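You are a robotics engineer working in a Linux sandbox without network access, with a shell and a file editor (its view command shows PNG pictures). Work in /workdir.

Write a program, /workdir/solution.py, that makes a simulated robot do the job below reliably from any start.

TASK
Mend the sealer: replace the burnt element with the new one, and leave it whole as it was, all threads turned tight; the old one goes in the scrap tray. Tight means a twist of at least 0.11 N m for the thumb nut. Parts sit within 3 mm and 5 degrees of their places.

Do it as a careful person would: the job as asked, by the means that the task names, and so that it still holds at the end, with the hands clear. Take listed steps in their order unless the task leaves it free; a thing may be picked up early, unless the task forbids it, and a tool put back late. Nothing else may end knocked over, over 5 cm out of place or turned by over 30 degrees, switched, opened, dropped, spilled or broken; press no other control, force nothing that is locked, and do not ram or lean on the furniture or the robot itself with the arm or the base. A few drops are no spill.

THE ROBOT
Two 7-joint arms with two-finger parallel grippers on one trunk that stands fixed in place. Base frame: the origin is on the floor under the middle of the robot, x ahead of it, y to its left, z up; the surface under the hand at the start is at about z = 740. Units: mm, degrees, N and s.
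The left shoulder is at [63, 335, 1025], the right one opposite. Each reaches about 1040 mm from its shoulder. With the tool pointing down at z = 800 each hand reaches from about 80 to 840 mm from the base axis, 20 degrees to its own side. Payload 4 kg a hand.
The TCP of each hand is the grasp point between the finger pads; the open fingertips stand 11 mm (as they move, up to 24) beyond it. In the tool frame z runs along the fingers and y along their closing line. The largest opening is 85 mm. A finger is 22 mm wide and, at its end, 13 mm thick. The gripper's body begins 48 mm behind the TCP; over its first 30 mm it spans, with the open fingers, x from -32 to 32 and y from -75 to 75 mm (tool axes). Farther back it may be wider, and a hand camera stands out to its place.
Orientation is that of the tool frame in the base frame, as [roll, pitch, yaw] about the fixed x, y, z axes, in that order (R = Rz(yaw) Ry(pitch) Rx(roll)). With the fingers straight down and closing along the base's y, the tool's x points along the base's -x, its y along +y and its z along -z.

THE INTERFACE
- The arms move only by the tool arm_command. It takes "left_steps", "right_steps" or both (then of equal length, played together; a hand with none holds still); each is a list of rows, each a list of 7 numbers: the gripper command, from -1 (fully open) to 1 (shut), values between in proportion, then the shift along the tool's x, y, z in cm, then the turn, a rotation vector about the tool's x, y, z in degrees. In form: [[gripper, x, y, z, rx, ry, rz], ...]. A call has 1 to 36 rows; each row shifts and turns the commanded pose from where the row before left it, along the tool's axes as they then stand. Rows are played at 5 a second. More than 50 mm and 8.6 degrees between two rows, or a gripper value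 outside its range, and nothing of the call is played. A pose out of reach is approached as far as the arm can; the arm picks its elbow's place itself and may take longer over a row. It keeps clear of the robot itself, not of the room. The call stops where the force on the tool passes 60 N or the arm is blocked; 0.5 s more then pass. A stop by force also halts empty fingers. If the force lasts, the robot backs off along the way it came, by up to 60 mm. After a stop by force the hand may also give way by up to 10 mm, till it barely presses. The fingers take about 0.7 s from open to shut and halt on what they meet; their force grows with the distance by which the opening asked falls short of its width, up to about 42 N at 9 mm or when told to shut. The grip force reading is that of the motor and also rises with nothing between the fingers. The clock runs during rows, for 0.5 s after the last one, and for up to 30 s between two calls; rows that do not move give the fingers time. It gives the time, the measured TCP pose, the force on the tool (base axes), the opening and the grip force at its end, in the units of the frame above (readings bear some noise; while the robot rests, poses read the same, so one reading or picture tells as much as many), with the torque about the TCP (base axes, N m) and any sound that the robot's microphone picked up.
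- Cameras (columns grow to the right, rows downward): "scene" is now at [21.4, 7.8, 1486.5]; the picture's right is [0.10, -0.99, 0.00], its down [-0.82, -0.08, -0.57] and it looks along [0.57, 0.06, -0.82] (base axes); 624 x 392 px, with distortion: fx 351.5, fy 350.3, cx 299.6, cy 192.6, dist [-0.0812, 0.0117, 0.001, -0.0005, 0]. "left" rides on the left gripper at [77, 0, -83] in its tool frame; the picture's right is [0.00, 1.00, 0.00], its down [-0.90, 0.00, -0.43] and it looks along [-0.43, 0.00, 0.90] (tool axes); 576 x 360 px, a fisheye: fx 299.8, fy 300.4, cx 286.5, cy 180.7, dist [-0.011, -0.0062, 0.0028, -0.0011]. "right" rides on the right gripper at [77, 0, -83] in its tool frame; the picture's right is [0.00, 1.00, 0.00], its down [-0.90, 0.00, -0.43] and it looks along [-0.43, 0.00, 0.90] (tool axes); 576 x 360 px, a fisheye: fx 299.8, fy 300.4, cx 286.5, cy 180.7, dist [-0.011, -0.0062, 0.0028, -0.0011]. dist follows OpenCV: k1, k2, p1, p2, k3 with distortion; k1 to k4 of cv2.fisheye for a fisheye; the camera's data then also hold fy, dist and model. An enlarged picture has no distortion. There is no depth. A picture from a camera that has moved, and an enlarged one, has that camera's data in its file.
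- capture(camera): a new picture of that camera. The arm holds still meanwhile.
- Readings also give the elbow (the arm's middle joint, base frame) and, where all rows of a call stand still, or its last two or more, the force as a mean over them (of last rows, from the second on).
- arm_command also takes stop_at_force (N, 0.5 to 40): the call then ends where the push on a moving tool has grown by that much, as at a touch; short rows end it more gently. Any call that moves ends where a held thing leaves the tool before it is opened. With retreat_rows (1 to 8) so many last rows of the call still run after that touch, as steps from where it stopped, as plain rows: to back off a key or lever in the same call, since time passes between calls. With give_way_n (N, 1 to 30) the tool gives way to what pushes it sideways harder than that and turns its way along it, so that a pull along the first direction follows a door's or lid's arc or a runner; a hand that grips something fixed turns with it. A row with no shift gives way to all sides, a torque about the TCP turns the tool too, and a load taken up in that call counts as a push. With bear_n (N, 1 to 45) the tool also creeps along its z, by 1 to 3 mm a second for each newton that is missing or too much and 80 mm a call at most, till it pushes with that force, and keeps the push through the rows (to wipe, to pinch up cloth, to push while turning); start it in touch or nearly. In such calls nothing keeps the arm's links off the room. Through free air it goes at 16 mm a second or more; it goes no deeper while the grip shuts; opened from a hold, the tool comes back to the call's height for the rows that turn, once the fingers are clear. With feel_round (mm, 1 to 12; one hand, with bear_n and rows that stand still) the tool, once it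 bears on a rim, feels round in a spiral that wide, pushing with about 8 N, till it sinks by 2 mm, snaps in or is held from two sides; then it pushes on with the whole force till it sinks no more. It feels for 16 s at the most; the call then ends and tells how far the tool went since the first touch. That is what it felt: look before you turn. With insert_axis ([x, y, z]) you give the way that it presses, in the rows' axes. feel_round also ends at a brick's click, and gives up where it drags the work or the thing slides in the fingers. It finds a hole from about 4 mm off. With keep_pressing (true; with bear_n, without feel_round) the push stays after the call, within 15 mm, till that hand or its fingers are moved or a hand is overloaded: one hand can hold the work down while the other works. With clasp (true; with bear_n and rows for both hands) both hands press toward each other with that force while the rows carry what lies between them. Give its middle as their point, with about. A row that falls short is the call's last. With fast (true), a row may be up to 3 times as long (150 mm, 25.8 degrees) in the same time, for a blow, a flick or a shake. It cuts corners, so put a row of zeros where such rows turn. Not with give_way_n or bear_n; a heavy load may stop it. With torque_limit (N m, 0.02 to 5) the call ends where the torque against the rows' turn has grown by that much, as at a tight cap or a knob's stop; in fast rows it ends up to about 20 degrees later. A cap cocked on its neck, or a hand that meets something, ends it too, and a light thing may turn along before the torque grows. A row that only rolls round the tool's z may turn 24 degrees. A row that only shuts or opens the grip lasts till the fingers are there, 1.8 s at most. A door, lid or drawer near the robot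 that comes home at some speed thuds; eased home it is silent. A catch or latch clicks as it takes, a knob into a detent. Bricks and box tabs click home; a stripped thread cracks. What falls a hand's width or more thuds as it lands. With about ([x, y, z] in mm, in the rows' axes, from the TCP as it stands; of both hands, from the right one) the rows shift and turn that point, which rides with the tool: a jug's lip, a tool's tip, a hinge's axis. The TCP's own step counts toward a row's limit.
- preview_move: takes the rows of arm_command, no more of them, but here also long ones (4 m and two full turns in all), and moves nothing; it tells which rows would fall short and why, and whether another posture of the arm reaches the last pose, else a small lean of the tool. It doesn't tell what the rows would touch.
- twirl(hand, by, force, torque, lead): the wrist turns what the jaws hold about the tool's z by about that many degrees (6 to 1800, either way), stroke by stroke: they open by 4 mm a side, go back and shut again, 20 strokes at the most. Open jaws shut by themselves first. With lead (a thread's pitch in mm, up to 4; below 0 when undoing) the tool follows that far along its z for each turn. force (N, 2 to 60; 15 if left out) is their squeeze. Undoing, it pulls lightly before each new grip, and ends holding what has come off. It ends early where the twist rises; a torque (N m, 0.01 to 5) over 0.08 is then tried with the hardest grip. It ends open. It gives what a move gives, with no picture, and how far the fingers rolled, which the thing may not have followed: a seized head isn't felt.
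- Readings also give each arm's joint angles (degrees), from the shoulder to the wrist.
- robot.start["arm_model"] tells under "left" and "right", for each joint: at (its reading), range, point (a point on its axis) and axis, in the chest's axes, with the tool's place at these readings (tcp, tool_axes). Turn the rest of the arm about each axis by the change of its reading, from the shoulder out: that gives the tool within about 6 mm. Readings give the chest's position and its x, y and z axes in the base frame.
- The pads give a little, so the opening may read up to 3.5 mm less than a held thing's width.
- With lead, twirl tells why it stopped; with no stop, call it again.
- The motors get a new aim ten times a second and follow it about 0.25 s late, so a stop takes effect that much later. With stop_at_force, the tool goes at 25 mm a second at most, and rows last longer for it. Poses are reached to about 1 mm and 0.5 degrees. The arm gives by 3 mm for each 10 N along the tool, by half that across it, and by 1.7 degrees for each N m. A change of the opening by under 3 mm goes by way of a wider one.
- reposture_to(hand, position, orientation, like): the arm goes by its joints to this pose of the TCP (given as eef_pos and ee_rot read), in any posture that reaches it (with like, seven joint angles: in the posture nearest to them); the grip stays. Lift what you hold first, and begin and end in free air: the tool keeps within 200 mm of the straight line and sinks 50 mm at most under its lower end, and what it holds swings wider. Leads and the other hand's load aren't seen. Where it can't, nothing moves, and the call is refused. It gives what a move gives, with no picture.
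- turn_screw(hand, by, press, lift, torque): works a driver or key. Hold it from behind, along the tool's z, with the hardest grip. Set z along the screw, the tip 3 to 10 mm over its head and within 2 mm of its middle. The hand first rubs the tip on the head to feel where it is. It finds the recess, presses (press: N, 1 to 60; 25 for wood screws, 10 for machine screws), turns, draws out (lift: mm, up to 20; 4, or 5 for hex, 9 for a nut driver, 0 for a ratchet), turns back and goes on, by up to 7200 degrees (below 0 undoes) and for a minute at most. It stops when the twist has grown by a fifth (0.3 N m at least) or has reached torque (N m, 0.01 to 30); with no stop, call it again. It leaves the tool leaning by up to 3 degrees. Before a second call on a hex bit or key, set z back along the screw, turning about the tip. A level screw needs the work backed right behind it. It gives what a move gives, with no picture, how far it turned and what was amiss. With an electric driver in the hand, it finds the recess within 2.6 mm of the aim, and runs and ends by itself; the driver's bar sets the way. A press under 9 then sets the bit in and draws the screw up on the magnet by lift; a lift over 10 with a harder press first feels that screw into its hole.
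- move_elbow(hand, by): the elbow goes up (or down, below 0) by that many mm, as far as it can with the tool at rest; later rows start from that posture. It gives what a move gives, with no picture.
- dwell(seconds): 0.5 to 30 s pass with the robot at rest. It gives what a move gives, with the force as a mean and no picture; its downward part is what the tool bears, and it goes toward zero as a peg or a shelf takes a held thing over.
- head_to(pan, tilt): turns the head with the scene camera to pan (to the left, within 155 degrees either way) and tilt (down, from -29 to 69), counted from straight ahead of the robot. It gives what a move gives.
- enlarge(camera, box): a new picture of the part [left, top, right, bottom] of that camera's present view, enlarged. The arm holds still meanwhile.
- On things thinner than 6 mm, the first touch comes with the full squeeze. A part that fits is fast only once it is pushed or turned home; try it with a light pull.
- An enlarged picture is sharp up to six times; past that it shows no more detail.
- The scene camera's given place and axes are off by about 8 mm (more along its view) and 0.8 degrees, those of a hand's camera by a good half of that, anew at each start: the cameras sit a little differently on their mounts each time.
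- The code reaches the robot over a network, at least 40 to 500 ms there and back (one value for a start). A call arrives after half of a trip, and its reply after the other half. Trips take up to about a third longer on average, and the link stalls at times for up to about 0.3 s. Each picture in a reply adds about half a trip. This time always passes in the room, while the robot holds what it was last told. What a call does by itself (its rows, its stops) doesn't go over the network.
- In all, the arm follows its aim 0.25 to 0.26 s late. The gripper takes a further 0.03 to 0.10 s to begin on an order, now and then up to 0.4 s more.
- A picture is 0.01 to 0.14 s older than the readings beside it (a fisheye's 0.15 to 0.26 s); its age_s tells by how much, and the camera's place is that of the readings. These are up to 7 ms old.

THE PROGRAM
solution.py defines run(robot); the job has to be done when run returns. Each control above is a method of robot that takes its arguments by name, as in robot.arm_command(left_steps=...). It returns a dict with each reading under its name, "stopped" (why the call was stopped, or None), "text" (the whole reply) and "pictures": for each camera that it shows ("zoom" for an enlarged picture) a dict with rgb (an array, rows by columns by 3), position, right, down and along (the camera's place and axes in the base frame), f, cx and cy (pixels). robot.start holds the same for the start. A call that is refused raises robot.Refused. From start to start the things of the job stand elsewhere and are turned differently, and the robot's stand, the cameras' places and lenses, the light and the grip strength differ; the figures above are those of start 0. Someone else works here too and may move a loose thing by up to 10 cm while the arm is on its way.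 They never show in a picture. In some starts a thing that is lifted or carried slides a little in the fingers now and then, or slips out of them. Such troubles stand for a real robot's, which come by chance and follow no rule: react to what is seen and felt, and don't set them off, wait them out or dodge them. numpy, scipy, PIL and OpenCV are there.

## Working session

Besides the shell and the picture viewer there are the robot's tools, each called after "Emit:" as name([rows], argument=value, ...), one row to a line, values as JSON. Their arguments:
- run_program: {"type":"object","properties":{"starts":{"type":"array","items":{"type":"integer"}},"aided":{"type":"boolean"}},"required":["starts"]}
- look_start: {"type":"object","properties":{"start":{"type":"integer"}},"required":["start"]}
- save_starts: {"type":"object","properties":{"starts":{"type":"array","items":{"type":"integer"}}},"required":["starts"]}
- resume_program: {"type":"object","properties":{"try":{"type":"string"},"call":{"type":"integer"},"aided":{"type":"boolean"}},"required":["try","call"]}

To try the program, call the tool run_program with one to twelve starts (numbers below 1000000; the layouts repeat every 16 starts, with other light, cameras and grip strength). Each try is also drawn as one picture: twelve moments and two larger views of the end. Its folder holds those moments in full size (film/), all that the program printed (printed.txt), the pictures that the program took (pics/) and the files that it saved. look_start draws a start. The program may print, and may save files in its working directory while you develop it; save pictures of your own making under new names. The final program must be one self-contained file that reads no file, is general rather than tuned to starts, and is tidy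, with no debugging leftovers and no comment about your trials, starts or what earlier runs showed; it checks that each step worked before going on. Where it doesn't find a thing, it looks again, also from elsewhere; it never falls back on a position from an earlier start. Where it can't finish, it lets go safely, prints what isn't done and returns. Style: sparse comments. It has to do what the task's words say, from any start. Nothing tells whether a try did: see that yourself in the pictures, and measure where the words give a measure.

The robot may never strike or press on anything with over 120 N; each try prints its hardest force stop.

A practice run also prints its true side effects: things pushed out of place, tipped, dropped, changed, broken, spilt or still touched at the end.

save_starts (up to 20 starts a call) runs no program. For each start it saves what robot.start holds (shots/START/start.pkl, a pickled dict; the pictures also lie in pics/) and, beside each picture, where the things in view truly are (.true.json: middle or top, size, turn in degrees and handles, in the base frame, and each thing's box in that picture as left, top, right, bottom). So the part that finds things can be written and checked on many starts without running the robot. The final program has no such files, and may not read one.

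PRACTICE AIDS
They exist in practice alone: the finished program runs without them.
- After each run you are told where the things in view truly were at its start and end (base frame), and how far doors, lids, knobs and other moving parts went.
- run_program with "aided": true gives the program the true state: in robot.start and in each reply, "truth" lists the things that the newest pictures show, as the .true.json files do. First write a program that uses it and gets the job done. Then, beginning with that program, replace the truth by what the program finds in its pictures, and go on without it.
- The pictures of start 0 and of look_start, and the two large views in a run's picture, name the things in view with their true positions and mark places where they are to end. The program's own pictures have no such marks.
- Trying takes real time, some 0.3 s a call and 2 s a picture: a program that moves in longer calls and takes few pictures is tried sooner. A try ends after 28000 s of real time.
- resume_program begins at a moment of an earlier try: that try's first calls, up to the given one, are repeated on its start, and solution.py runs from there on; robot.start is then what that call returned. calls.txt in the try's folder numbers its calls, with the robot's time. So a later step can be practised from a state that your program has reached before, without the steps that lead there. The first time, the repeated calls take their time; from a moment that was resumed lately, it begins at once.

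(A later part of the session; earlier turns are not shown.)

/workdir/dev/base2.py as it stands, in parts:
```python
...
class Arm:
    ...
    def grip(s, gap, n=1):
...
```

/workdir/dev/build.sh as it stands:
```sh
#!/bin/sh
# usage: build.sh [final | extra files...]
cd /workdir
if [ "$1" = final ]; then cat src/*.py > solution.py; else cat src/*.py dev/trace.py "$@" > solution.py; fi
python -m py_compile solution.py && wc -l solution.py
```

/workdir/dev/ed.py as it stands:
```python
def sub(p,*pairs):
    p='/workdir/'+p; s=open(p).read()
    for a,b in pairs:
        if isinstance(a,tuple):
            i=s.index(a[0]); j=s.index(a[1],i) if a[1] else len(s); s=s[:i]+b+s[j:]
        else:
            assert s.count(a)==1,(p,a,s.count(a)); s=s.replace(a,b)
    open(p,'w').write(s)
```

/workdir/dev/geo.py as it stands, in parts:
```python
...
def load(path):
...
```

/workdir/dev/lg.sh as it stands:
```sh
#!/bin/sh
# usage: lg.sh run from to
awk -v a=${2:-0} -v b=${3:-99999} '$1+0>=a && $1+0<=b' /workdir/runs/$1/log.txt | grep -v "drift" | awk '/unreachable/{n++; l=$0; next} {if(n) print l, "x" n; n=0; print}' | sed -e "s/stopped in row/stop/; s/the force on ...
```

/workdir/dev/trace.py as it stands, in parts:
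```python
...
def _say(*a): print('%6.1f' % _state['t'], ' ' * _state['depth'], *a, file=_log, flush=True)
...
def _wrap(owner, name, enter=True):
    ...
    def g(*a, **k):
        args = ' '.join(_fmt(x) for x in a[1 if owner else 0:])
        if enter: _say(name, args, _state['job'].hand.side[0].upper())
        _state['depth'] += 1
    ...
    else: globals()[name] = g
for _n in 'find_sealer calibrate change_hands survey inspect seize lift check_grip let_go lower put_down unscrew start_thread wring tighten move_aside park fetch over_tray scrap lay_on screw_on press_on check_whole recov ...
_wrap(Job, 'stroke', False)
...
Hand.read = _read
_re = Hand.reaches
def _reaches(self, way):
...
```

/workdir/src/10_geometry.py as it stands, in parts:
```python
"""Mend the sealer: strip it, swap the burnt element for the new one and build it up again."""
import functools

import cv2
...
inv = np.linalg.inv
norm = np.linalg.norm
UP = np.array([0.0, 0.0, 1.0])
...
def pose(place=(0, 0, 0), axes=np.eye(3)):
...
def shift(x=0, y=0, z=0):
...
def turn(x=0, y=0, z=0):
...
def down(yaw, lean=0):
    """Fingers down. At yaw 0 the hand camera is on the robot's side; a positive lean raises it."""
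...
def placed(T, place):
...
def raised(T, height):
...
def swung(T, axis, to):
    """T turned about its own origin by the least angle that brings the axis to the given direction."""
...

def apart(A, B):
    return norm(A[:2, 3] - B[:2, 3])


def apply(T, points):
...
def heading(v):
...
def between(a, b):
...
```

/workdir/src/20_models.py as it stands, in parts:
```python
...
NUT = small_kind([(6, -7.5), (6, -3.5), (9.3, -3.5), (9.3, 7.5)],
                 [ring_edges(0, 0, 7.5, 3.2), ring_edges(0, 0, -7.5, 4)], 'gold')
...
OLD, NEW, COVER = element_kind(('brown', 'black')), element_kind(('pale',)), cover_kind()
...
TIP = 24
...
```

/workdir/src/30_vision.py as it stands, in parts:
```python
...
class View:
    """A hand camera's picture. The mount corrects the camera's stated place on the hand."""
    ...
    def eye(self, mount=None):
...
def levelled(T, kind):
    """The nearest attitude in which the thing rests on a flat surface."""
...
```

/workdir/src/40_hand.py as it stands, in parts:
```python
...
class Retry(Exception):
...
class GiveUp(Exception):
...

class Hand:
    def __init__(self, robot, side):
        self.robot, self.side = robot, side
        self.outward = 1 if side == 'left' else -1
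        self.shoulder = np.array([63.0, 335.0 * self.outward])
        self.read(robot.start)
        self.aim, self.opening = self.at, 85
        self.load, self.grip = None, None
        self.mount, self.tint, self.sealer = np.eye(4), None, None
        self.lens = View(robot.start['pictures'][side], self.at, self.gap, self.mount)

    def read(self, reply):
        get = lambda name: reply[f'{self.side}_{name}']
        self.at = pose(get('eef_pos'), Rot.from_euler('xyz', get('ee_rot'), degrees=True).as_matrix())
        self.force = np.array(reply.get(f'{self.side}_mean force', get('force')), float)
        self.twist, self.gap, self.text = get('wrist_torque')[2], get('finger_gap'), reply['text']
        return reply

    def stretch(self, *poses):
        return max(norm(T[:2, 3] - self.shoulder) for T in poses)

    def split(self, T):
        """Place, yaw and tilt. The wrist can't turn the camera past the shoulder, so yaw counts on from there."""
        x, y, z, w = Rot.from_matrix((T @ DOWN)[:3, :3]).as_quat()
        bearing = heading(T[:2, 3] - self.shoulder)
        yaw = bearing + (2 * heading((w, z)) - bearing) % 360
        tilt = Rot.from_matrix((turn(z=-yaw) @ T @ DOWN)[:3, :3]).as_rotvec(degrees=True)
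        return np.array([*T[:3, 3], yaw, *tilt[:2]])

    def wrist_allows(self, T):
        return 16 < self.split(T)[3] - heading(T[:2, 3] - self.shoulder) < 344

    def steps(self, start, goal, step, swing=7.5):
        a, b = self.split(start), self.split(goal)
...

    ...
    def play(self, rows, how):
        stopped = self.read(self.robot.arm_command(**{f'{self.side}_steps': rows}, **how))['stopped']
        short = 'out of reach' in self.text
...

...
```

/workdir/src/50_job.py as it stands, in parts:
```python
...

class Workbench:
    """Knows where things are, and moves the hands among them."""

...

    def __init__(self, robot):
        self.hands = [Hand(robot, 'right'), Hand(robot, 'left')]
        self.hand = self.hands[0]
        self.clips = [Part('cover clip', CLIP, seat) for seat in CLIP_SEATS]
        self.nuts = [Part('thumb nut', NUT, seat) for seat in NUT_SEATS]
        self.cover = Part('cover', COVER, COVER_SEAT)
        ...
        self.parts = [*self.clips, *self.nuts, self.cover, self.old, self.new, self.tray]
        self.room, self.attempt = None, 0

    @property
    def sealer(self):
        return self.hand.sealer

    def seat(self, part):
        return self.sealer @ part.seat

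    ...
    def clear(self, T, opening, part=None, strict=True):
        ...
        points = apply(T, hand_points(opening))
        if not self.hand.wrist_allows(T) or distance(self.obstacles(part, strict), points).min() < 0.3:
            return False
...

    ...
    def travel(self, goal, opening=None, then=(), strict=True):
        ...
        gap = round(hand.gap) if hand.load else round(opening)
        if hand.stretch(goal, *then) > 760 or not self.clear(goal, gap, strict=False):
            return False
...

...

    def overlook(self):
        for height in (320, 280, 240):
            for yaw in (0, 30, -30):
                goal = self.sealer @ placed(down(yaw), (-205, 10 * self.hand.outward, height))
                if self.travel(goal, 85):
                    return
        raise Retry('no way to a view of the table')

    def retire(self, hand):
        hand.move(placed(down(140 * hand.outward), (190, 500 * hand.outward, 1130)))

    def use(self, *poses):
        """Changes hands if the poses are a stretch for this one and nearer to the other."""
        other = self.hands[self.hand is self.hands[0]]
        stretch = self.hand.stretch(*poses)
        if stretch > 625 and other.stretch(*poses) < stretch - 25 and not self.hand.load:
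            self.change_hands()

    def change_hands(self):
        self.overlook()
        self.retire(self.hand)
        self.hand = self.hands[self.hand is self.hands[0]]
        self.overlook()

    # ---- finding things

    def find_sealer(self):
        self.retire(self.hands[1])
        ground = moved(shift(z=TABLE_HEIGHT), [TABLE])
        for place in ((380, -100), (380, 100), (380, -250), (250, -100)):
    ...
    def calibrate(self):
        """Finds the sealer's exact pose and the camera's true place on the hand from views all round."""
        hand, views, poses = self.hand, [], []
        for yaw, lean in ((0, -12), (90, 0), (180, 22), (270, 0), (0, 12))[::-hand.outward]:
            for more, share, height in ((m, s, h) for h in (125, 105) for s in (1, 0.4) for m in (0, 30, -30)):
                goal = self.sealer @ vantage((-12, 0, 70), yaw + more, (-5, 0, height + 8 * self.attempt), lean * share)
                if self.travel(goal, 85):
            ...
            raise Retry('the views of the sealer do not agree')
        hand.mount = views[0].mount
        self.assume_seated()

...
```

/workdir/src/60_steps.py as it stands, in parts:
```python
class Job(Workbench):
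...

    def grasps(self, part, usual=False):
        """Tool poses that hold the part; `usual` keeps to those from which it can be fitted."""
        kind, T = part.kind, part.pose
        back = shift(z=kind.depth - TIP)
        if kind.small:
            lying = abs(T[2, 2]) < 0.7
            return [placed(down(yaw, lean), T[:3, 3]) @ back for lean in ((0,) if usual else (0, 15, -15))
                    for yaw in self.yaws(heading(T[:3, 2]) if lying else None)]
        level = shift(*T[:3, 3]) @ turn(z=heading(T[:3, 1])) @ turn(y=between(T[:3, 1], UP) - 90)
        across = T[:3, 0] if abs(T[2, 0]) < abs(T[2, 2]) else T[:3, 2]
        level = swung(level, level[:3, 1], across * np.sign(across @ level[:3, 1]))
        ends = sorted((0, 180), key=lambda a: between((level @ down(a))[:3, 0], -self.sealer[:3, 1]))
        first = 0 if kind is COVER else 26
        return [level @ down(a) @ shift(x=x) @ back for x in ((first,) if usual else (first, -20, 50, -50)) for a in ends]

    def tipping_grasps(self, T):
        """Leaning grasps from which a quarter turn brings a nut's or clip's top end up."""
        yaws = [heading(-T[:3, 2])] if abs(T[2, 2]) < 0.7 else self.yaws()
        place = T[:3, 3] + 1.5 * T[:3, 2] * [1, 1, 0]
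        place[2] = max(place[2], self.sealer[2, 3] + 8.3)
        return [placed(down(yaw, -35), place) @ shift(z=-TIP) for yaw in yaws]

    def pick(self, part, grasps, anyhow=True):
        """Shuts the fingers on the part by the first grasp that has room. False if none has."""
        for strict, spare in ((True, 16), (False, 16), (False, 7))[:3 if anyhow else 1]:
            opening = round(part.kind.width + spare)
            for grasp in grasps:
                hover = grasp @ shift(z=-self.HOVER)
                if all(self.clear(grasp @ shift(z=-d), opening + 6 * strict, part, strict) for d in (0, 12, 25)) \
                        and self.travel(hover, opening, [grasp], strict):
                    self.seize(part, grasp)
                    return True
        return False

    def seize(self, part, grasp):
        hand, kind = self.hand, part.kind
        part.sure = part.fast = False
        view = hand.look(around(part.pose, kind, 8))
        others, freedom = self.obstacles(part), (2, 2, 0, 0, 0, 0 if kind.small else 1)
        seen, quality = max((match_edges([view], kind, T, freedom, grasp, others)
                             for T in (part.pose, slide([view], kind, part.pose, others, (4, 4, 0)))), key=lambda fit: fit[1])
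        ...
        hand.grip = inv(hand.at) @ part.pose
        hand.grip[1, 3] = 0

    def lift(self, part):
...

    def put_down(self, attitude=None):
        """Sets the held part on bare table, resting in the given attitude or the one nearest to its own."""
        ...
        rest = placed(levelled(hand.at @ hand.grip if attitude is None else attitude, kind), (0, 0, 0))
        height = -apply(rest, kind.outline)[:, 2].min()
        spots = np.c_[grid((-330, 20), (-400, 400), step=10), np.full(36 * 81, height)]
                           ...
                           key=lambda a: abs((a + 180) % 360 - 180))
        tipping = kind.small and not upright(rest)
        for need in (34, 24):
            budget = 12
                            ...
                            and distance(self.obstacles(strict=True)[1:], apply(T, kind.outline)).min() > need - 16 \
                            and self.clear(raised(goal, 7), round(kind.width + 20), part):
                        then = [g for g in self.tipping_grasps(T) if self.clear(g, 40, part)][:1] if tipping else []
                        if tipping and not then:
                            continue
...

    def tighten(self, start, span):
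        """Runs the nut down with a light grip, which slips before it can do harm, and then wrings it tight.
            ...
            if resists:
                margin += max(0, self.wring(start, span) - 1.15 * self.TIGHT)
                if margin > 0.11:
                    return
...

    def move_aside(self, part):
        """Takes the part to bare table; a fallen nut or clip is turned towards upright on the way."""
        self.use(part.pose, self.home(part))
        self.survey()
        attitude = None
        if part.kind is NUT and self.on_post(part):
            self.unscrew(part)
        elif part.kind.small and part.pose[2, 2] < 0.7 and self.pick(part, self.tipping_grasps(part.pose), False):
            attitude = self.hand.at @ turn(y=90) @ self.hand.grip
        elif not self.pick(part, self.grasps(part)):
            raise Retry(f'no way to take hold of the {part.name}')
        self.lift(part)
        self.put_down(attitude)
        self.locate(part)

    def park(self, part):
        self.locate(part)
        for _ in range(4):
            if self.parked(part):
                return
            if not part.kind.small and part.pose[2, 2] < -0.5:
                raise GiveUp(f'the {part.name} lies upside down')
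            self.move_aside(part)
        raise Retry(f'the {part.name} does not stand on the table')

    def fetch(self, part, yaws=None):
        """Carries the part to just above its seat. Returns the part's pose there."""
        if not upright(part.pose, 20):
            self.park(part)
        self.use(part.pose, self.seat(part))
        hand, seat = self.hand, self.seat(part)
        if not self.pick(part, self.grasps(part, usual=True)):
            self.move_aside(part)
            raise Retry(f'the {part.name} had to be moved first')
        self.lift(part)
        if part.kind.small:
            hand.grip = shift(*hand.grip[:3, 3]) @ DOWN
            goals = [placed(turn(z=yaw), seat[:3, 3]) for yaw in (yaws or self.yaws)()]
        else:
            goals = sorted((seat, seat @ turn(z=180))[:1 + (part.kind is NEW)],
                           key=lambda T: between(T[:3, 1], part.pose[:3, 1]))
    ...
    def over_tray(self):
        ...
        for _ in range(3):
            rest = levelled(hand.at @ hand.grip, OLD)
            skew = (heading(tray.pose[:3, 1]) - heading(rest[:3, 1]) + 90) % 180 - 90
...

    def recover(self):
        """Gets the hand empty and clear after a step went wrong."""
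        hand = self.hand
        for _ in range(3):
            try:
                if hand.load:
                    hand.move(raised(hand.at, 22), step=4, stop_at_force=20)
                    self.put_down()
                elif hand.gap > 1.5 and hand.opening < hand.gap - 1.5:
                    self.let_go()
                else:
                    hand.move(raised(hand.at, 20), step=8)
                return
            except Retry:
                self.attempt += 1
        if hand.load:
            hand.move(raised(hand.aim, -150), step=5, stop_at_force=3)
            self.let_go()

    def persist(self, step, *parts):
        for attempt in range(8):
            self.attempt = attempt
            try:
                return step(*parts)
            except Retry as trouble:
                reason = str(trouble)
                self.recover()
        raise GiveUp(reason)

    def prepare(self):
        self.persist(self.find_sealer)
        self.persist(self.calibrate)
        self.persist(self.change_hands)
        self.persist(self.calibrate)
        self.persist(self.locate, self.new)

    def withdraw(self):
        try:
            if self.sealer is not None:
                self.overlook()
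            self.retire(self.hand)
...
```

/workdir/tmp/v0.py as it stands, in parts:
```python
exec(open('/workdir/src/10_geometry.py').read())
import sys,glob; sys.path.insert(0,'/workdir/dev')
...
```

```bash
cd /workdir && for r in 1 2 3 6 7 8 9 10; do echo "== $r"; dev/lg.sh 013_start$r | awk '/start_thread [0-9]/{print g; print p; f=1} f{print} /tighten|!!/{f=0} {p=$0} /grip \[/{g=$0}' | cut -c1-125; done
```

```text
== 1
 819.7 v48 grip [-0.3 -0. -0.2] [ 0. -0. -0.] q 0.48 true nut [ 0.9 -1. 1.6] tilt 1
 826.8 ~ <0.0 103.8 100.4 y-224.9 z180.0@45> [-0.2 -0.4 1.6] tz 0.00 gap 17.4 ['stop 14 : force
 826.8 start_thread 66 R
 891.9 !! start_thread the nut does not catch the thread
 944.5 v52 grip [-0.3 0. -0.2] [ 0. -0. -0.] q 0.29 true nut [ 1.2 -0.1 0.4] tilt 1
 951.7 ~ <0.1 103.7 100.6 y-225.1 z179.9@90> [-1.1 -0.4 0. ] tz 0.00 gap 17.5 ['stop 10 : force
 951.7 start_thread 66 R
 986.1 ~ <-0.6 103.4 99.7 y-224.2 z179.3@12> [ 0.3 -0.1 7.5] tz 0.02 gap 17.5 ['stop 5 : it sank and bears again, or is held 
 989.6 tighten <-0.0 104.0 97.0 y-225.0 z180.0@0> 66 R
1236.7 v56 grip [-0.1 -0. -0.1] [-0. -0. -0.] q 0.42 true nut [ 0.9 -0.7 1.2] tilt 1
1248.7 ~ <-0.2 -104.3 102.6 y-225.3 z179.6@-72> [-0.8 -0.6 1. ] tz -0.02 gap 17.5 ['stop 10 : force
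1248.7 start_thread 90 R
1257.4 ~ <-1.1 -104.8 100.0 y-224.6 z179.2@38> [-1.5 -0.5 7.4] tz 0.01 gap 17.5 ['stop 5 : it sank and bears again, or is hel
1261.2 tighten <-0.0 -104.0 97.0 y-225.0 z180.0@0> 90 R
== 2
 762.0 v48 grip [-0.2 0. -0.2] [-0. -0. -0.] q 0.39 true nut [ 0.8 0. -0.2] tilt 0
 767.5 ~ <0.0 103.6 101.5 y-225.0 z179.8@-135> [-0.6 0. -0.4] tz -0.03 gap 17.5 ['stop 10 : force
 767.5 start_thread 66 R
 796.1 ~ <-0.4 103.5 99.7 y-226.9 z178.9@58> [-1.1 -1.3 7.5] tz 0.00 gap 17.5 ['stop 5 : it sank and bears again, or is held 
 799.4 tighten <0.0 104.0 97.0 y-225.0 z180.0@0> 66 R
1021.1 v52 grip [-0.2 -0. -0.1] [-0. 0. -0.] q 0.39 true nut [ 0.5 -0. -0.6] tilt 1
1026.5 ~ <0.4 -104.4 101.8 y-225.1 z179.6@11> [-0.3 -0.7 -0.3] tz 0.01 gap 17.5 ['stop 11 : force
1026.5 start_thread 90 R
1047.3 tighten <-0.0 -104.0 97.0 y-225.0 z180.0@0> 90 R
== 3
 814.5 v54 grip [-0. -0. -0.] [0. 0. 0.] q 0.35 true nut [ 0. -0.6 -1.1] tilt 1
 818.7 ~ <-0.6 104.0 104.6 y-225.1 z179.8@-45> [-0.4 -0.3 -0.2] tz 0.02 gap 17.6 ['stop 8 : force
 818.7 start_thread 90 L
 871.2 ~ <-0.3 103.6 100.8 y-224.3 z179.7@-179> [-1. 1.9 7.4] tz 0.05 gap 17.6 ['stop 5 : it sank and bears again, or is held
 874.8 tighten <0.0 104.0 97.0 y-225.0 z180.0@0> 90 L
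1115.6 v58 grip [-0.8 0. -0.6] [ 0. 0. -0.] q 0.38 true nut [ 1.1 -0.3 -1.9] tilt 0
1122.7 ~ <1.0 -104.3 101.9 y-225.1 z179.9@-0> [-0.4 -0.1 0.3] tz -0.01 gap 17.6 ['stop 12 : force
1122.7 start_thread 90 R
1131.7 ~ <1.1 -104.5 100.8 y-225.0 z179.6@-180> [-0.1 -0.7 7.4] tz 0.00 gap 17.6 ['stop 5 : it sank and bears again, or is he
1135.4 tighten <0.0 -104.0 97.0 y-225.0 z180.0@0> 90 R
== 6
 774.5 v48 grip [-0.2 -0. -0.2] [-0. -0. -0.] q 0.32 true nut [ 0.4 -0.6 1.1] tilt 2
 782.6 ~ <1.3 103.9 103.5 y-225.2 z179.9@180> [-0.4 0.6 0.2] tz 0.02 gap 17.6 ['stop 10 : force
 782.6 start_thread 90 L
 790.5 ~ <0.3 103.5 100.1 y-225.5 z179.5@-124> [-1.3 -0.1 7.4] tz 0.01 gap 17.6 ['stop 5 : it sank and bears again, or is hel
 794.6 tighten <0.0 104.0 97.0 y-225.0 z180.0@0> 90 L
1003.4 v52 grip [-0.1 -0. -0.1] [-0. -0. 0.] q 0.44 true nut [ 0.5 -0.5 -0.8] tilt 0
1010.1 ~ <-0.4 -104.2 101.9 y-225.0 z179.7@-135> [-0.4 1. 0.2] tz 0.03 gap 17.5 ['stop 10 : force
1010.1 start_thread 90 L
1022.0 ~ <-0.7 -104.1 101.5 y-225.9 z179.1@-27> [-0.9 -0.1 7.1] tz -0.02 gap 17.5 ['stop 5 : it sank and bears again, or is h
1026.1 tighten <0.0 -104.0 97.0 y-225.0 z180.0@0> 90 L
== 7
 779.8 v48 grip [ 0. -0. 0.] [ 0. -0. 0.] q 0.43 true nut [ 0.2 -0.9 0.5] tilt 0
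 787.2 ~ <-0.1 103.9 99.6 y-225.1 z179.9@90> [-1.2 -0.4 0.5] tz 0.03 gap 17.9 ['stop 13 : force
 787.2 start_thread 90 L
 816.9 ~ <-0.2 104.1 98.5 y-226.8 z179.5@-125> [2.6 0.2 7.9] tz -0.05 gap 17.9 ['stop 5 : it sank and bears again, or is held
 820.7 tighten <0.0 104.0 97.0 y-225.0 z180.0@0> 90 L
1042.1 v52 grip [0.1 0. 0.1] [ 0. -0. -0.] q 0.46 true nut [-0.3 -0.8 -0.1] tilt 1
1052.9 ~ <-0.1 -103.7 103.6 y-224.9 z179.8@45> [ 0.5 0.3 -0.2] tz 0.03 gap 17.4 ['stop 8 : force
1052.9 start_thread 90 R
1063.2 ~ <-0.2 -103.2 101.2 y-226.1 z178.7@-37> [ 0.6 -0.9 7.2] tz 0.03 gap 17.4 ['stop 5 : it sank and bears again, or is he
1066.9 tighten <0.0 -104.0 97.0 y-225.0 z180.0@0> 90 R
== 8
 782.0 v48 grip [-0.5 0. -0.4] [ 0. -0. 0.] q 0.46 true nut [ 1.2 -1.2 0.6] tilt 1
 789.1 ~ <-0.9 104.3 99.9 y-237.0 z179.8@-84> [-0.9 0.5 0.2] tz -0.01 gap 17.5 ['stop 11 : force
 789.1 start_thread 66 R
 841.3 ~ <-0.7 105.1 98.8 y-238.7 z178.5@-156> [ 1.2 -0.8 7.7] tz 0.03 gap 17.5 ['stop 5 : it sank and bears again, or is hel
 844.7 tighten <-0.0 104.0 97.0 y-237.0 z180.0@0> 66 R
1078.5 v52 grip [0. 0. 0.] [-0. 0. 0.] q 0.44 true nut [ 0.4 -0.1 -0.1] tilt 1
1086.6 ~ <-0.5 -103.4 101.4 y-224.8 z179.9@-45> [0.4 1.2 0.3] tz 0.01 gap 17.4 ['stop 12 : force
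1086.6 start_thread 90 R
1095.1 ~ <-0.8 -103.5 100.9 y-225.2 z179.1@26> [-1. 1. 7.5] tz -0.03 gap 17.4 ['stop 5 : it sank and bears again, or is held 
1098.7 tighten <0.0 -104.0 97.0 y-225.0 z180.0@0> 90 R
== 9
 787.9 v48 grip [-0.2 -0. -0.2] [-0. -0. -0.] q 0.34 true nut [ 0.3 -0.8 1.3] tilt 1
 794.0 ~ <-0.4 104.0 99.8 y-225.1 z179.9@135> [-0.8 -1.3 0. ] tz -0.01 gap 17.6 ['stop 12 : force
 794.0 start_thread 66 R
 804.9 ~ <-0.6 104.0 99.2 y-225.9 z179.2@-6> [ 0.1 -0.3 7.3] tz -0.01 gap 17.6 ['stop 5 : it sank and bears again, or is held
 808.3 tighten <0.0 104.0 97.0 y-225.0 z180.0@0> 66 R
1024.7 v52 grip [0.1 0. 0.1] [-0. -0. 0.] q 0.39 true nut [ 0.6 -0.6 -0. ] tilt 0
1034.1 ~ <-0.8 -102.9 101.8 y-224.8 z179.9@0> [0. 0.2 1.1] tz 0.01 gap 17.5 ['stop 12 : force
1034.1 start_thread 90 R
1062.9 ~ <-0.1 -102.2 99.9 y-226.0 z178.7@-118> [-1.9 1.3 7.6] tz 0.00 gap 17.5 ['stop 5 : it sank and bears again, or is hel
1066.6 tighten <0.0 -104.0 97.0 y-225.0 z180.0@0> 90 R
== 10
 772.4 v48 grip [-0.1 0. -0.1] [0. 0. 0.] q 0.39 true nut [ 0.5 -0.3 0.4] tilt 0
 783.0 ~ <0.2 103.5 99.9 y-225.0 z179.8@-162> [-0.8 0.4 -1.2] tz -0.02 gap 18.7 ['stop 9 : force
 783.0 start_thread 90 L
 792.7 ~ <-0.1 103.5 99.4 y-228.0 z178.8@-28> [-0.9 -0. 7.5] tz -0.07 gap 18.0 ['stop 5 : it sank and bears again, or is held
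 796.5 tighten <-0.0 104.0 97.0 y-225.0 z180.0@0> 90 L
1018.6 v52 grip [-0.4 -0. -0.3] [0. 0. 0.] q 0.41 true nut [ 1. -1.5 2.5] tilt 0
1030.5 ~ <0.7 -104.5 101.8 y-224.6 z179.8@72> [-1.2 0.4 0.1] tz -0.02 gap 17.4 ['stop 11 : force
1030.5 start_thread 90 R
1040.6 ~ <-2.3 -102.6 98.6 y-225.2 z179.5@-113> [ 0.1 -1.5 7.5] tz 0.01 gap 17.4 ['stop 5 : it sank and bears again, or is he
1044.4 tighten <0.0 -104.0 97.0 y-225.0 z180.0@0> 90 R
```

```bash
cd /workdir && awk '$2>=385 && $2<=436' runs/013_start0/calls.txt | grep -v preview | head -50; head -3 runs/013_start0/calls.txt; cat > solution.py <<'E'
import numpy as np
def run(robot):
    s=robot.start
    print(s['t'], s['right_joint angles'], s['right_eef_pos'], s['right_ee_rot'], s['right_elbow'])
    r=robot.arm_command(right_steps=[[-1,0,0,-3,0,0,0]]*6)
    print(r['right_joint angles'], r['right_eef_pos'], r['right_ee_rot'], r['stopped'])
    try:
        r=robot.reposture_to(hand='right',position=[379,-20,1060],orientation=[180,0,180],like=[36.0, 8.1, -0.3, 79.0, 0.0, 92.9, 143.7])
        print(r['text'])
    except robot.Refused as e: print('refused',e)
E
```

```text
183 385.1 s capture
185 389.8 s arm_command
186 390.1 s enlarge
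187 391.9 s arm_command
188 393.1 s arm_command
189 395.0 s arm_command
190 396.1 s arm_command
191 397.3 s arm_command
192 398.4 s arm_command
193 399.5 s arm_command
194 400.7 s arm_command
195 401.8 s arm_command
196 403.0 s arm_command
197 404.5 s arm_command
198 406.4 s arm_command
200 414.1 s arm_command
201 415.9 s arm_command
202 418.1 s arm_command
203 420.2 s arm_command
205 425.7 s arm_command
206 425.9 s enlarge
207 428.0 s arm_command
208 428.2 s enlarge
209 434.8 s arm_command
1 5.3 s arm_command
2 6.5 s arm_command
3 6.7 s capture
```

Emit:
resume_program(try="013_start0", call=209)

```text
start 0: the program ran to its end; ended at 444 s after 2 calls; force stops 0; side effects: none; picture: runs/014_start0/film.png
truly, at the start (base frame, mm): new element middle [385.0, 175.0, 756.0], turned -90.0 degrees; element cover middle [572.0, -10.0, 805.0], turned -90.0 degrees; thumb nut middle [584.0, 94.0, 818.0], turned -90.0 degrees; cover clip middle [559.0, 40.0, 810.0], turned -90.0 degrees; thumb nut middle [584.0, -114.0, 818.0], turned -90.0 degrees; cover clip middle [559.0, -60.0, 810.0], turned -90.0 degrees; burnt element middle [584.0, -10.0, 808.0], turned -90.0 degrees; scrap tray top [385.0, -155.0, 744.0], turned -90.0 degrees; scrap tray middle [385.0, -155.0, 752.0], turned -90.0 degrees
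truly, at the end (base frame, mm): new element middle [385.0, 175.0, 756.0], turned -90.0 degrees; element cover middle [572.0, -10.0, 805.0], turned -90.0 degrees; thumb nut middle [584.0, 94.0, 818.0], turned -90.0 degrees; cover clip middle [472.0, 41.0, 749.0], turned -89.0 degrees; thumb nut middle [584.0, -114.0, 818.0], turned -90.0 degrees; cover clip middle [499.0, 115.0, 748.0], turned 137.0 degrees; burnt element middle [584.0, -10.0, 808.0], turned -90.0 degrees; scrap tray top [385.0, -155.0, 744.0], turned -90.0 degrees; scrap tray middle [385.0, -155.0, 752.0], turned -90.0 degrees; hardboard flange middle [425.0, 490.0, 761.0], turned -90.0 degrees
431.2 [15.8, 63.3, -68.4, 83.2, -120.5, -73.3, 90.4] [420.6, 71.0, 829.3] [-179.1, 0.2, -0.2] [423.1, -240.4, 1219.3]
[17.0, 50.8, -75.4, 67.6, -131.2, -92.6, 99.3] [419.6, 68.8, 1009.5] [-179.2, -0.2, -0.1] None
t: 444.4
left_eef_pos: [187.1, 501.7, 1129.2]
left_ee_rot: [179.9, -0.2, -39.9]
left_force: [-0.5, 0.3, 0.5]
left_wrist_torque: [0.0, -0.01, -0.01]
left_finger_gap: 85.3
left_grip_force: 0.1
left_joint angles: [-17.4, -16.6, 24.6, 103.5, 6.6, 91.7, 81.2]
left_elbow: [-55.1, 298.6, 1431.0]
right_eef_pos: [378.8, -20.1, 1059.9]
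right_ee_rot: [179.9, -0.2, -179.9]
right_force: [0.8, -0.3, 0.4]
right_wrist_torque: [0.01, 0.01, -0.02]
right_finger_gap: 85.2
right_grip_force: 0.1
right_joint angles: [35.7, 19.3, -11.7, 80.9, 3.7, 80.2, 132.6]
right_elbow: [175.4, -253.9, 1422.1]
chest position: [0.0, -0.0, 1024.5]
chest axes: [[1.0, 0.0, 0.0], [0.0, 1.0, 0.0], [0.0, 0.0, 1.0]]
head pan, tilt: [5.8, 55.2]
```

```bash
cd /workdir && cp -r src tmp/src_013 && cat > tmp/p1.py <<'E'
exec(open('/workdir/dev/ed.py').read())
sub('src/10_geometry.py',
("import functools\n", "import contextlib\nimport functools\n"),
("def apart(A, B):", '''def plumb(tool):
    return swung(tool, tool[:3, 2], -UP)


def apart(A, B):'''))
sub('src/40_hand.py',
(("class Hand:", "    def stretch"), '''class Hand:
    UPPER_ARM, FOREARM, WRIST, SHOULDER_HEIGHT = 421, 314, 309, 1025

    def __init__(self, robot, side):
        self.robot, self.side = robot, side
        self.outward = 1 if side == 'left' else -1
        self.shoulder = np.array([63.0, 335.0 * self.outward])
        self.read(robot.start)
        self.aim, self.opening, self.usual_joints = self.at, 85, self.joints
        self.load, self.grip = None, None
        self.mount, self.tint, self.sealer, self.calibrated = np.eye(4), None, None, False
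        self.lens = View(robot.start['pictures'][side], self.at, self.gap, self.mount)

    def read(self, reply):
        get = lambda name: reply[f'{self.side}_{name}']
        self.at = pose(get('eef_pos'), Rot.from_euler('xyz', get('ee_rot'), degrees=True).as_matrix())
        self.force = np.array(reply.get(f'{self.side}_mean force', get('force')), float)
        self.twist, self.gap, self.text = get('wrist_torque')[2], get('finger_gap'), reply['text']
        self.joints = list(get('joint angles'))
        return reply

    def call(self, control, **arguments):
        try:
            return self.read(getattr(self.robot, control)(**arguments))
        except self.robot.Refused as refusal:
            self.aim = self.at
            raise Retry(f'the robot refused a move ({refusal})')

'''),
(("    def wrist_allows", "    def steps"), '''    def allows(self, T):
        """Whether the pose is within reach, with the wrist neither at its stop nor bent over backwards."""
        wrist = (T @ shift(z=-self.WRIST))[:3, 3] - [*self.shoulder, self.SHOULDER_HEIGHT]
        far = norm(wrist)
        if not 250 < far < 724 or not 16 < self.split(T)[3] - heading(T[:2, 3] - self.shoulder) < 344:
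            return False
        corner = np.degrees(np.arccos((self.FOREARM ** 2 + far ** 2 - self.UPPER_ARM ** 2) / (2 * self.FOREARM * far)))
        forearm = turn(z=heading(wrist)) @ turn(y=between(wrist, UP) + corner)
        inward, aside, _ = T[:3, 2] @ forearm[:3, :3]
        return between(T[:3, 2], -UP) < 6 or inward > 0.2 - 0.5 * abs(aside)

    @property
    def flipped(self):
        return self.joints[5] < 0 or abs(self.joints[4]) > 70

    def reposture(self, goal):
        angles = Rot.from_matrix(goal[:3, :3]).as_euler('xyz', degrees=True)
        self.call('reposture_to', hand=self.side, position=goal[:3, 3].tolist(), orientation=angles.tolist(),
                  like=self.usual_joints)
        self.aim = self.at

'''),
("        stopped = self.read(self.robot.arm_command(**{f'{self.side}_steps': rows}, **how))['stopped']",
 "        stopped = self.call('arm_command', **{f'{self.side}_steps': rows}, **how)['stopped']"))

sub('src/50_job.py',
("    def seat(self, part):", '''    @property
    def other(self):
        return self.hands[self.hand is self.hands[0]]

    def seat(self, part):'''),
("if not self.hand.wrist_allows(T) or", "if not self.hand.allows(T) or"),
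("        if hand.stretch(goal, *then) > 760 or not self.clear(goal, gap, strict=False):",
 "        if not all(hand.allows(T) for T in then) or not self.clear(goal, gap, strict=False):"),
(("    def overlook", "    # ---- finding"), '''    def overlook(self):
        hand = self.hand
        goals = [self.sealer @ placed(down(yaw), (-205, 10 * hand.outward, height))
                 for height in (320, 280, 240) for yaw in (0, 30, -30)]
        if any(self.travel(goal, 85) for goal in goals) and not hand.flipped:
            return
        if not any(self.travel(placed(hand.aim, place)) for place in (goals[3][:3, 3], (*hand.aim[:2, 3], goals[6][2, 3]))):
            raise Retry('no way to a view of the table')
        hand.reposture(goals[0])

    def retire(self, hand):
        hand.move(placed(down(140 * hand.outward), (190, 500 * hand.outward, 1130)))

    def use(self, *poses):
        """Changes hands if the poses are a stretch for this one and nearer to the other, or if this one has failed."""
        mine, theirs = self.hand.stretch(*poses), self.other.stretch(*poses)
        better = mine > 625 and theirs < mine - 25
        stuck = self.attempt in (3, 6) and self.switched != self.attempt and theirs < 680
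        if self.other.calibrated and not self.hand.load and (better or stuck):
            self.change_hands()
            self.switched = self.attempt

    def change_hands(self):
        self.overlook()
        self.retire(self.hand)
        self.hand = self.other
        self.overlook()

'''),
("        self.room, self.attempt = None, 0", "        self.room, self.attempt, self.switched = None, 0, None"),
('''        hand, views, poses = self.hand, [], []
''', '''        hand, views, poses = self.hand, [], []
        far = hand.stretch(self.sealer)
        nearer = shift(*(hand.shoulder - self.sealer[:2, 3]) * np.clip(far - 640, 0, 80) / far)
'''),
("goal = self.sealer @ vantage((-12, 0, 70), yaw + more, (-5, 0, height + 8 * self.attempt), lean * share)",
 "goal = nearer @ self.sealer @ vantage((-12, 0, 70), yaw + more, (-5, 0, height + 4 * self.attempt), lean * share)"),
("        hand.mount = views[0].mount\n", "        hand.mount, hand.calibrated = views[0].mount, True\n"))

sub('src/60_steps.py',
(("    def grasps(self", "    def seize"), '''    def grasps(self, part, usual=False):
        """Tool poses that hold the part; `usual` keeps to those from which it can be fitted."""
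        kind, T = part.kind, part.pose
        if not kind.small:
            first = 0 if kind is COVER else 26
            return self.crosswise(part, (first,) if usual else (first, -20, 50, -50))
        yaws = self.yaws(heading(T[:3, 2]))[:2] if lying(T) else self.yaws()
        leans = (0,) if usual else (0, 15, -15, 30, -30)
        square = [placed(down(yaw, lean), T[:3, 3]) for lean in leans for yaw in yaws]
        by_the_ends = [placed(down(yaw + 90, lean), T[:3, 3]) for lean in leans for yaw in yaws] if lying(T) else []
        return [grasp @ shift(z=kind.depth - TIP) for grasp in square + by_the_ends]

    def crosswise(self, part, offsets):
        """Grasps from above across a long part, so far from its middle."""
        kind, T = part.kind, part.pose
        level = shift(*T[:3, 3]) @ turn(z=heading(T[:3, 1])) @ turn(y=between(T[:3, 1], UP) - 90)
        across = T[:3, 0] if abs(T[2, 0]) < abs(T[2, 2]) else T[:3, 2]
        level = swung(level, level[:3, 1], across * np.sign(across @ level[:3, 1]))
        body = apply(inv(level) @ T, kind.outline)
        sides = body[body[:, 2] > -kind.depth - 1.2, 1]
        level = level @ shift(y=(sides.min() + sides.max()) / 2)
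        ends = sorted((0, 180), key=lambda a: between((level @ down(a))[:3, 0], -self.sealer[:3, 1]))
        return [level @ down(a) @ shift(x=x, z=kind.depth - TIP) for x in offsets for a in ends]

    def tipping_grasps(self, T):
        """Leaning grasps from which a nut or clip can be tipped towards upright."""
        yaws = [heading(-T[:3, 2])] if lying(T) else self.yaws()
        place = T[:3, 3] + 1.5 * T[:3, 2] * [1, 1, 0]
        place[2] = max(place[2], self.sealer[2, 3] + 8.3)
        return [placed(down(yaw, lean), place) @ shift(z=depth - TIP)
                for lean, depth in ((-32, 0), (-20, 1.5), (-8, 3)) for yaw in yaws]

    def pick(self, part, grasps, anyhow=True):
        """Shuts the fingers on the part by the first grasp that has room. False if none has."""
        for strict, spare in ((True, 16), (False, 16), (False, 7))[:3 if anyhow else 1]:
            for grasp in grasps:
                body = apply(inv(grasp) @ part.pose, part.kind.outline)
                opening = round(2 * np.abs(body[body[:, 2] < TIP + 1.2, 1]).max() + spare)
                hover = grasp @ shift(z=-self.HOVER)
                if all(self.clear(grasp @ shift(z=-d), opening + 6 * strict, part, strict) for d in (0, 12, 25)) \\
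                        and self.travel(hover, opening, [grasp], strict):
                    self.seize(part, grasp)
                    return True
        return False

'''),
("        hand.grip[1, 3] = 0\n", "        hand.grip[1, 3] = (inv(grasp) @ part.pose)[1, 3]\n"),
(("    def put_down", "        height = -apply"), '''    def put_down(self, tip=False):
        """Sets the held part on bare table; or tips it so far that it falls the rest of a quarter turn."""
        hand, part = self.hand, self.hand.load
        kind, S = part.kind, self.sealer
        rest = plumb(hand.at) @ turn(y=58) @ hand.grip if tip else levelled(plumb(hand.at) @ hand.grip, kind)
        rest = placed(rest, (0, 0, 0))
'''),
("        tipping = kind.small and not upright(rest)\n", "        tipping = kind.small and not tip and not upright(rest)\n"),
("round(kind.width + 20), part):", "round(hand.gap + 20), part):"),
("                        then = [g for g in self.tipping_grasps(T) if self.clear(g, 40, part)][:1] if tipping else []\n",
 "                        then = [g for g in self.tipping_grasps(T)[:2] if self.clear(g, 46, part)][:1] if tipping else []\n"),
(("        hand = self.hand\n        for _ in range(3):\n            hand.move(*[None] * 5, bear_n=8", "    def tighten"), '''        hand, centred = self.hand, self.hand.aim
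        for search in ({}, {'feel_round': 3}, {}, {'feel_round': 3}):
            hand.move(*[None] * 8, bear_n=8, **search)
            start, pressed = hand.at, raised(hand.aim, -1)
            hand.move(pressed, pressed @ turn(z=span), raised(start @ turn(z=span), 3), None, None)
            if self.held_by_thread():
                hand.move(start @ turn(z=span))
                return
            hand.move(raised(centred, 3), centred)
        raise Retry('the nut does not catch the thread')

    def wring(self, start, span):
        """Turns the nut slowly with the hardest grip; the greatest twist that it held for two steps on end."""
        hand, twists = self.hand, [0]
        hand.move(0, None)
        for angle in range(6, span + 1, 6):
            hand.move(start @ turn(z=angle), None)
            twists.append(hand.twist)
            if np.mean(twists[-2:]) > 1.9 * self.TIGHT:
                break
        return np.convolve(twists, [0.5, 0.5]).max()

'''),
('''                margin += max(0, self.wring(start, span) - 1.15 * self.TIGHT)
                if margin > 0.11:''', '''                margin += max(0, self.wring(start, span) - 1.25 * self.TIGHT)
                if margin > 0.65 * self.TIGHT:'''),
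(("    def move_aside", "    def fetch"), '''    def move_aside(self, part):
        """Takes the part to bare table; one that has fallen over is turned towards upright on the way."""
        self.use(part.pose, self.home(part))
        self.survey()
        tip = False
        if part.kind is NUT and self.on_post(part):
            self.unscrew(part)
        elif part.kind.small and part.pose[2, 2] < 0.7 and self.pick(part, self.tipping_grasps(part.pose), False):
            tip = True
        elif not self.pick(part, self.grasps(part)):
            raise Retry(f'no way to take hold of the {part.name}')
        self.lift(part)
        self.put_down(tip)
        self.locate(part)

    def turn_over(self, part):
        """Passes a long part from one hand to the other, so that its top comes up."""
        self.use(part.pose)
        giver, taker = self.hand, self.other
        if not taker.calibrated:
            raise GiveUp(f'the {part.name} lies the wrong way up')
        self.survey()
        tilt = between(levelled(part.pose, part.kind)[:3, 2], UP) / 2
        if not self.pick(part, self.crosswise(part, (30,))):
            return self.move_aside(part)
        self.lift(part)
        offers = (self.sealer @ shift(x, 0, 140) @ turn(x=-taker.outward * tilt) @ turn(z=end) @ inv(giver.grip)
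                  for x in (-170, -210) for end in (90, -90))
        if not any(T[1, 2] * taker.outward > 0.5 and self.travel(T) for T in offers):
            raise Retry(f'no way to hand the {part.name} over')
        self.check_grip()
        part.pose = taker.sealer @ inv(giver.sealer) @ giver.at @ giver.grip
        grasp = min((part.pose @ down(a) @ shift(x=30, z=part.kind.depth - TIP) for a in (90, 270)),
                    key=lambda T: T[:3, 0] @ giver.at[:3, 0])
        self.hand = taker
        try:
            if not self.pick(part, [grasp]):
                raise Retry(f'the other hand does not reach the {part.name}')
            taker.load, giver.load = part, None
        finally:
            self.hand, empty = (taker, giver) if taker.load else (giver, taker)
            if empty.stretch(empty.at) > 250:
                empty.move(70, None, empty.aim @ shift(z=-70), raised(empty.aim @ shift(z=-70), 120), step=20)
                self.retire(empty)
        self.put_down()
        self.locate(part)

    def park(self, part):
        self.locate(part)
        for _ in range(5):
            if self.parked(part):
                return
            if part.kind.small or part.pose[2, 2] > 0.7:
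                self.move_aside(part)
            else:
                self.turn_over(part)
        if not self.parked(part):
            raise Retry(f'the {part.name} does not stand on the table')

'''),
("            rest = levelled(hand.at @ hand.grip, OLD)", "            rest = levelled(plumb(hand.at) @ hand.grip, OLD)"),
(("    def recover", "    def withdraw"), '''    def recover(self):
        """Gets the hand empty and clear after a step went wrong."""
        hand = self.hand
        for _ in range(3):
            with contextlib.suppress(Retry):
                if hand.load:
                    hand.move(raised(hand.at, 22), step=4, stop_at_force=20)
                    self.put_down()
                elif hand.gap > 1.5 and hand.opening < hand.gap - 1.5:
                    self.let_go()
                else:
                    hand.move(hand.at @ shift(z=-20), step=8)
                return
            self.attempt += 1
        if hand.load:
            with contextlib.suppress(Retry):
                hand.move(plumb(hand.aim), raised(plumb(hand.aim), -200), step=5, stop_at_force=3)
                self.let_go()

    def persist(self, step, *parts, attempts=8):
        self.switched = None
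        for attempt in range(attempts):
            self.attempt = attempt
            try:
                return step(*parts)
            except Retry as trouble:
                reason = str(trouble)
                self.recover()
        raise GiveUp(reason)

    def prepare(self):
        self.persist(self.find_sealer)
        for hand in self.hands:
            with contextlib.suppress(GiveUp):
                self.persist(self.calibrate, attempts=4)
            if hand is self.hands[0] or not hand.calibrated:
                self.persist(self.change_hands)
        if not self.hand.calibrated:
            raise GiveUp('the sealer could not be measured')
        self.persist(self.locate, self.new)

'''))
sub('src/50_job.py',
("class Workbench:", '''def lying(T):
    return abs(T[2, 2]) < 0.7


class Workbench:'''))
sub('dev/trace.py',
("move_aside park fetch", "move_aside turn_over park fetch"),
("_re = Hand.reaches", '''_rp = Hand.reposture
def _reposture(self, goal):
    _say('reposture', self.joints); _rp(self, goal)
Hand.reposture = _reposture
_re = Hand.reaches'''),
("_say(name, args, _state['job'].hand.side[0].upper())", "_say(name, args, _state['job'].hand.side[0].upper(), 'j%.0f,%.0f,%.0f' % tuple(np.array(_state['job'].hand.joints)[[2, 4, 5]]) if name in ('lift', 'let_go') else '')"))
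E
python tmp/p1.py && dev/build.sh && grep -n "width\|wrist_allows" src/*.py
```

```text
1624 solution.py
src/20_models.py:12:    def __init__(self, solids, edges, probes, width=0, depth=0, sheen=('pale',), small=False):
src/20_models.py:14:        self.width, self.depth, self.small = width, depth, small
src/20_models.py:23:def bar_probes(half_width, half_length, z, colours):
src/20_models.py:25:    across = np.array([-0.7, 0, 0.7]) * half_width
src/20_models.py:27:            (dots([-half_width - 5, half_width + 5], along, z), colours, -1),
src/30_vision.py:122:        width = np.maximum(reach * scale, 1.2)
src/30_vision.py:123:        pitch = np.maximum(width / 12, 0.5)
src/30_vision.py:134:        merit = ((here >= before) & (here > after)) * np.sqrt(here) * np.exp(-0.5 * (offsets[:, 1:-1] / width) ** 2)
src/60_steps.py:325:            if self.clear(tool, round(part.kind.width + 12)) and self.travel(raised(tool, 21), then=[tool]):
```

```bash
cd /workdir && python - <<'E'
exec(open('/workdir/dev/ed.py').read())
sub('src/60_steps.py',("if empty.stretch(empty.at) > 250:","if apart(empty.at, self.hand.at) < 200:"))
import pickle
P={i:pickle.load(open(f'shots/{i}/start.pkl','rb'))['right_eef_pos'] for i in range(16)}
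open('dev/starts.py','w').write('''
_STARTS = %r
def which(job):
    p = job.hands[0].at[:3, 3]
    k = min(_STARTS, key=lambda k: norm(p - _STARTS[k]))
    return k if norm(p - _STARTS[k]) < 1 else -1
_slip = dict(p=0, left=0, rng=np.random.default_rng(0), kinds=None)
_pl = Hand.play
def _play(self, rows, how):
    s = _slip
    if self.load and not how and len(rows) > 5 and s['left'] and self.at[2, 3] < 900 and sum(norm(r[1:4]) for r in rows) > 6 and (s['kinds'] is None or self.load.kind in s['kinds']) and s['rng'].random() < s['p']:
        s['left'] -= 1
        k = s['rng'].integers(1, len(rows) - 2); g = 1 - 2 * (self.gap + 10) / 85
        rows = rows[:k] + [[g] + r[1:] for r in rows[k:k + 2]] + [[g] + [0] * 6] * 3 + [[1] + [0] * 6] * 3
        _say('INJECT'); print('inject', self.load.name)
        try: return _pl(self, rows, how)
        finally: self.aim = self.at
    return _pl(self, rows, how)
Hand.play = _play
def slips(job, seed, p, n, kinds=None):
    _slip.update(p=p, left=n, rng=np.random.default_rng(seed), kinds=kinds)
def spill(job, part, roll, z=100):
    job.locate(part); job.use(part.pose)
    assert job.pick(part, job.grasps(part, True)); job.lift(part)
    h = job.hand
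    for sign in (1, -1):
        for end in (90, -90):
            T = job.sealer @ shift(-130, 0, z) @ turn(x=sign * h.outward * -roll) @ turn(z=end) @ inv(h.grip)
            if T[1, 2] * h.outward < 0 and job.travel(T):
                part.pose, part.lost, part.sure, h.load = h.at @ h.grip, True, False, None
                h.move(80, None, None, h.aim @ shift(z=-60), raised(h.aim @ shift(z=-60), 100)); _say('SPILT'); return
    print('no spill'); job.put_down()
''' % P)
E
cat > dev/sc1.py <<'E'
def MAIN(job):
    k = which(job)
    if k in (2, 12):
        job.prepare()
        for roll in (105, 100):
            spill(job, job.new, roll, 125); job.persist(job.park, job.new)
        job.withdraw()
    elif k in (3, 8):
        job.prepare()
        for c in job.clips: job.persist(job.park, c)
        for roll in (100, 75):
            spill(job, job.cover, roll, 115); job.persist(job.park, job.cover)
        job.persist(job.lay_on, job.cover)
        job.withdraw()
    else:
        if k not in (0, 4): slips(job, k, 0.3, 3)
        job.mend()
E
dev/build.sh dev/starts.py dev/sc1.py
```

```text
1673 solution.py
```

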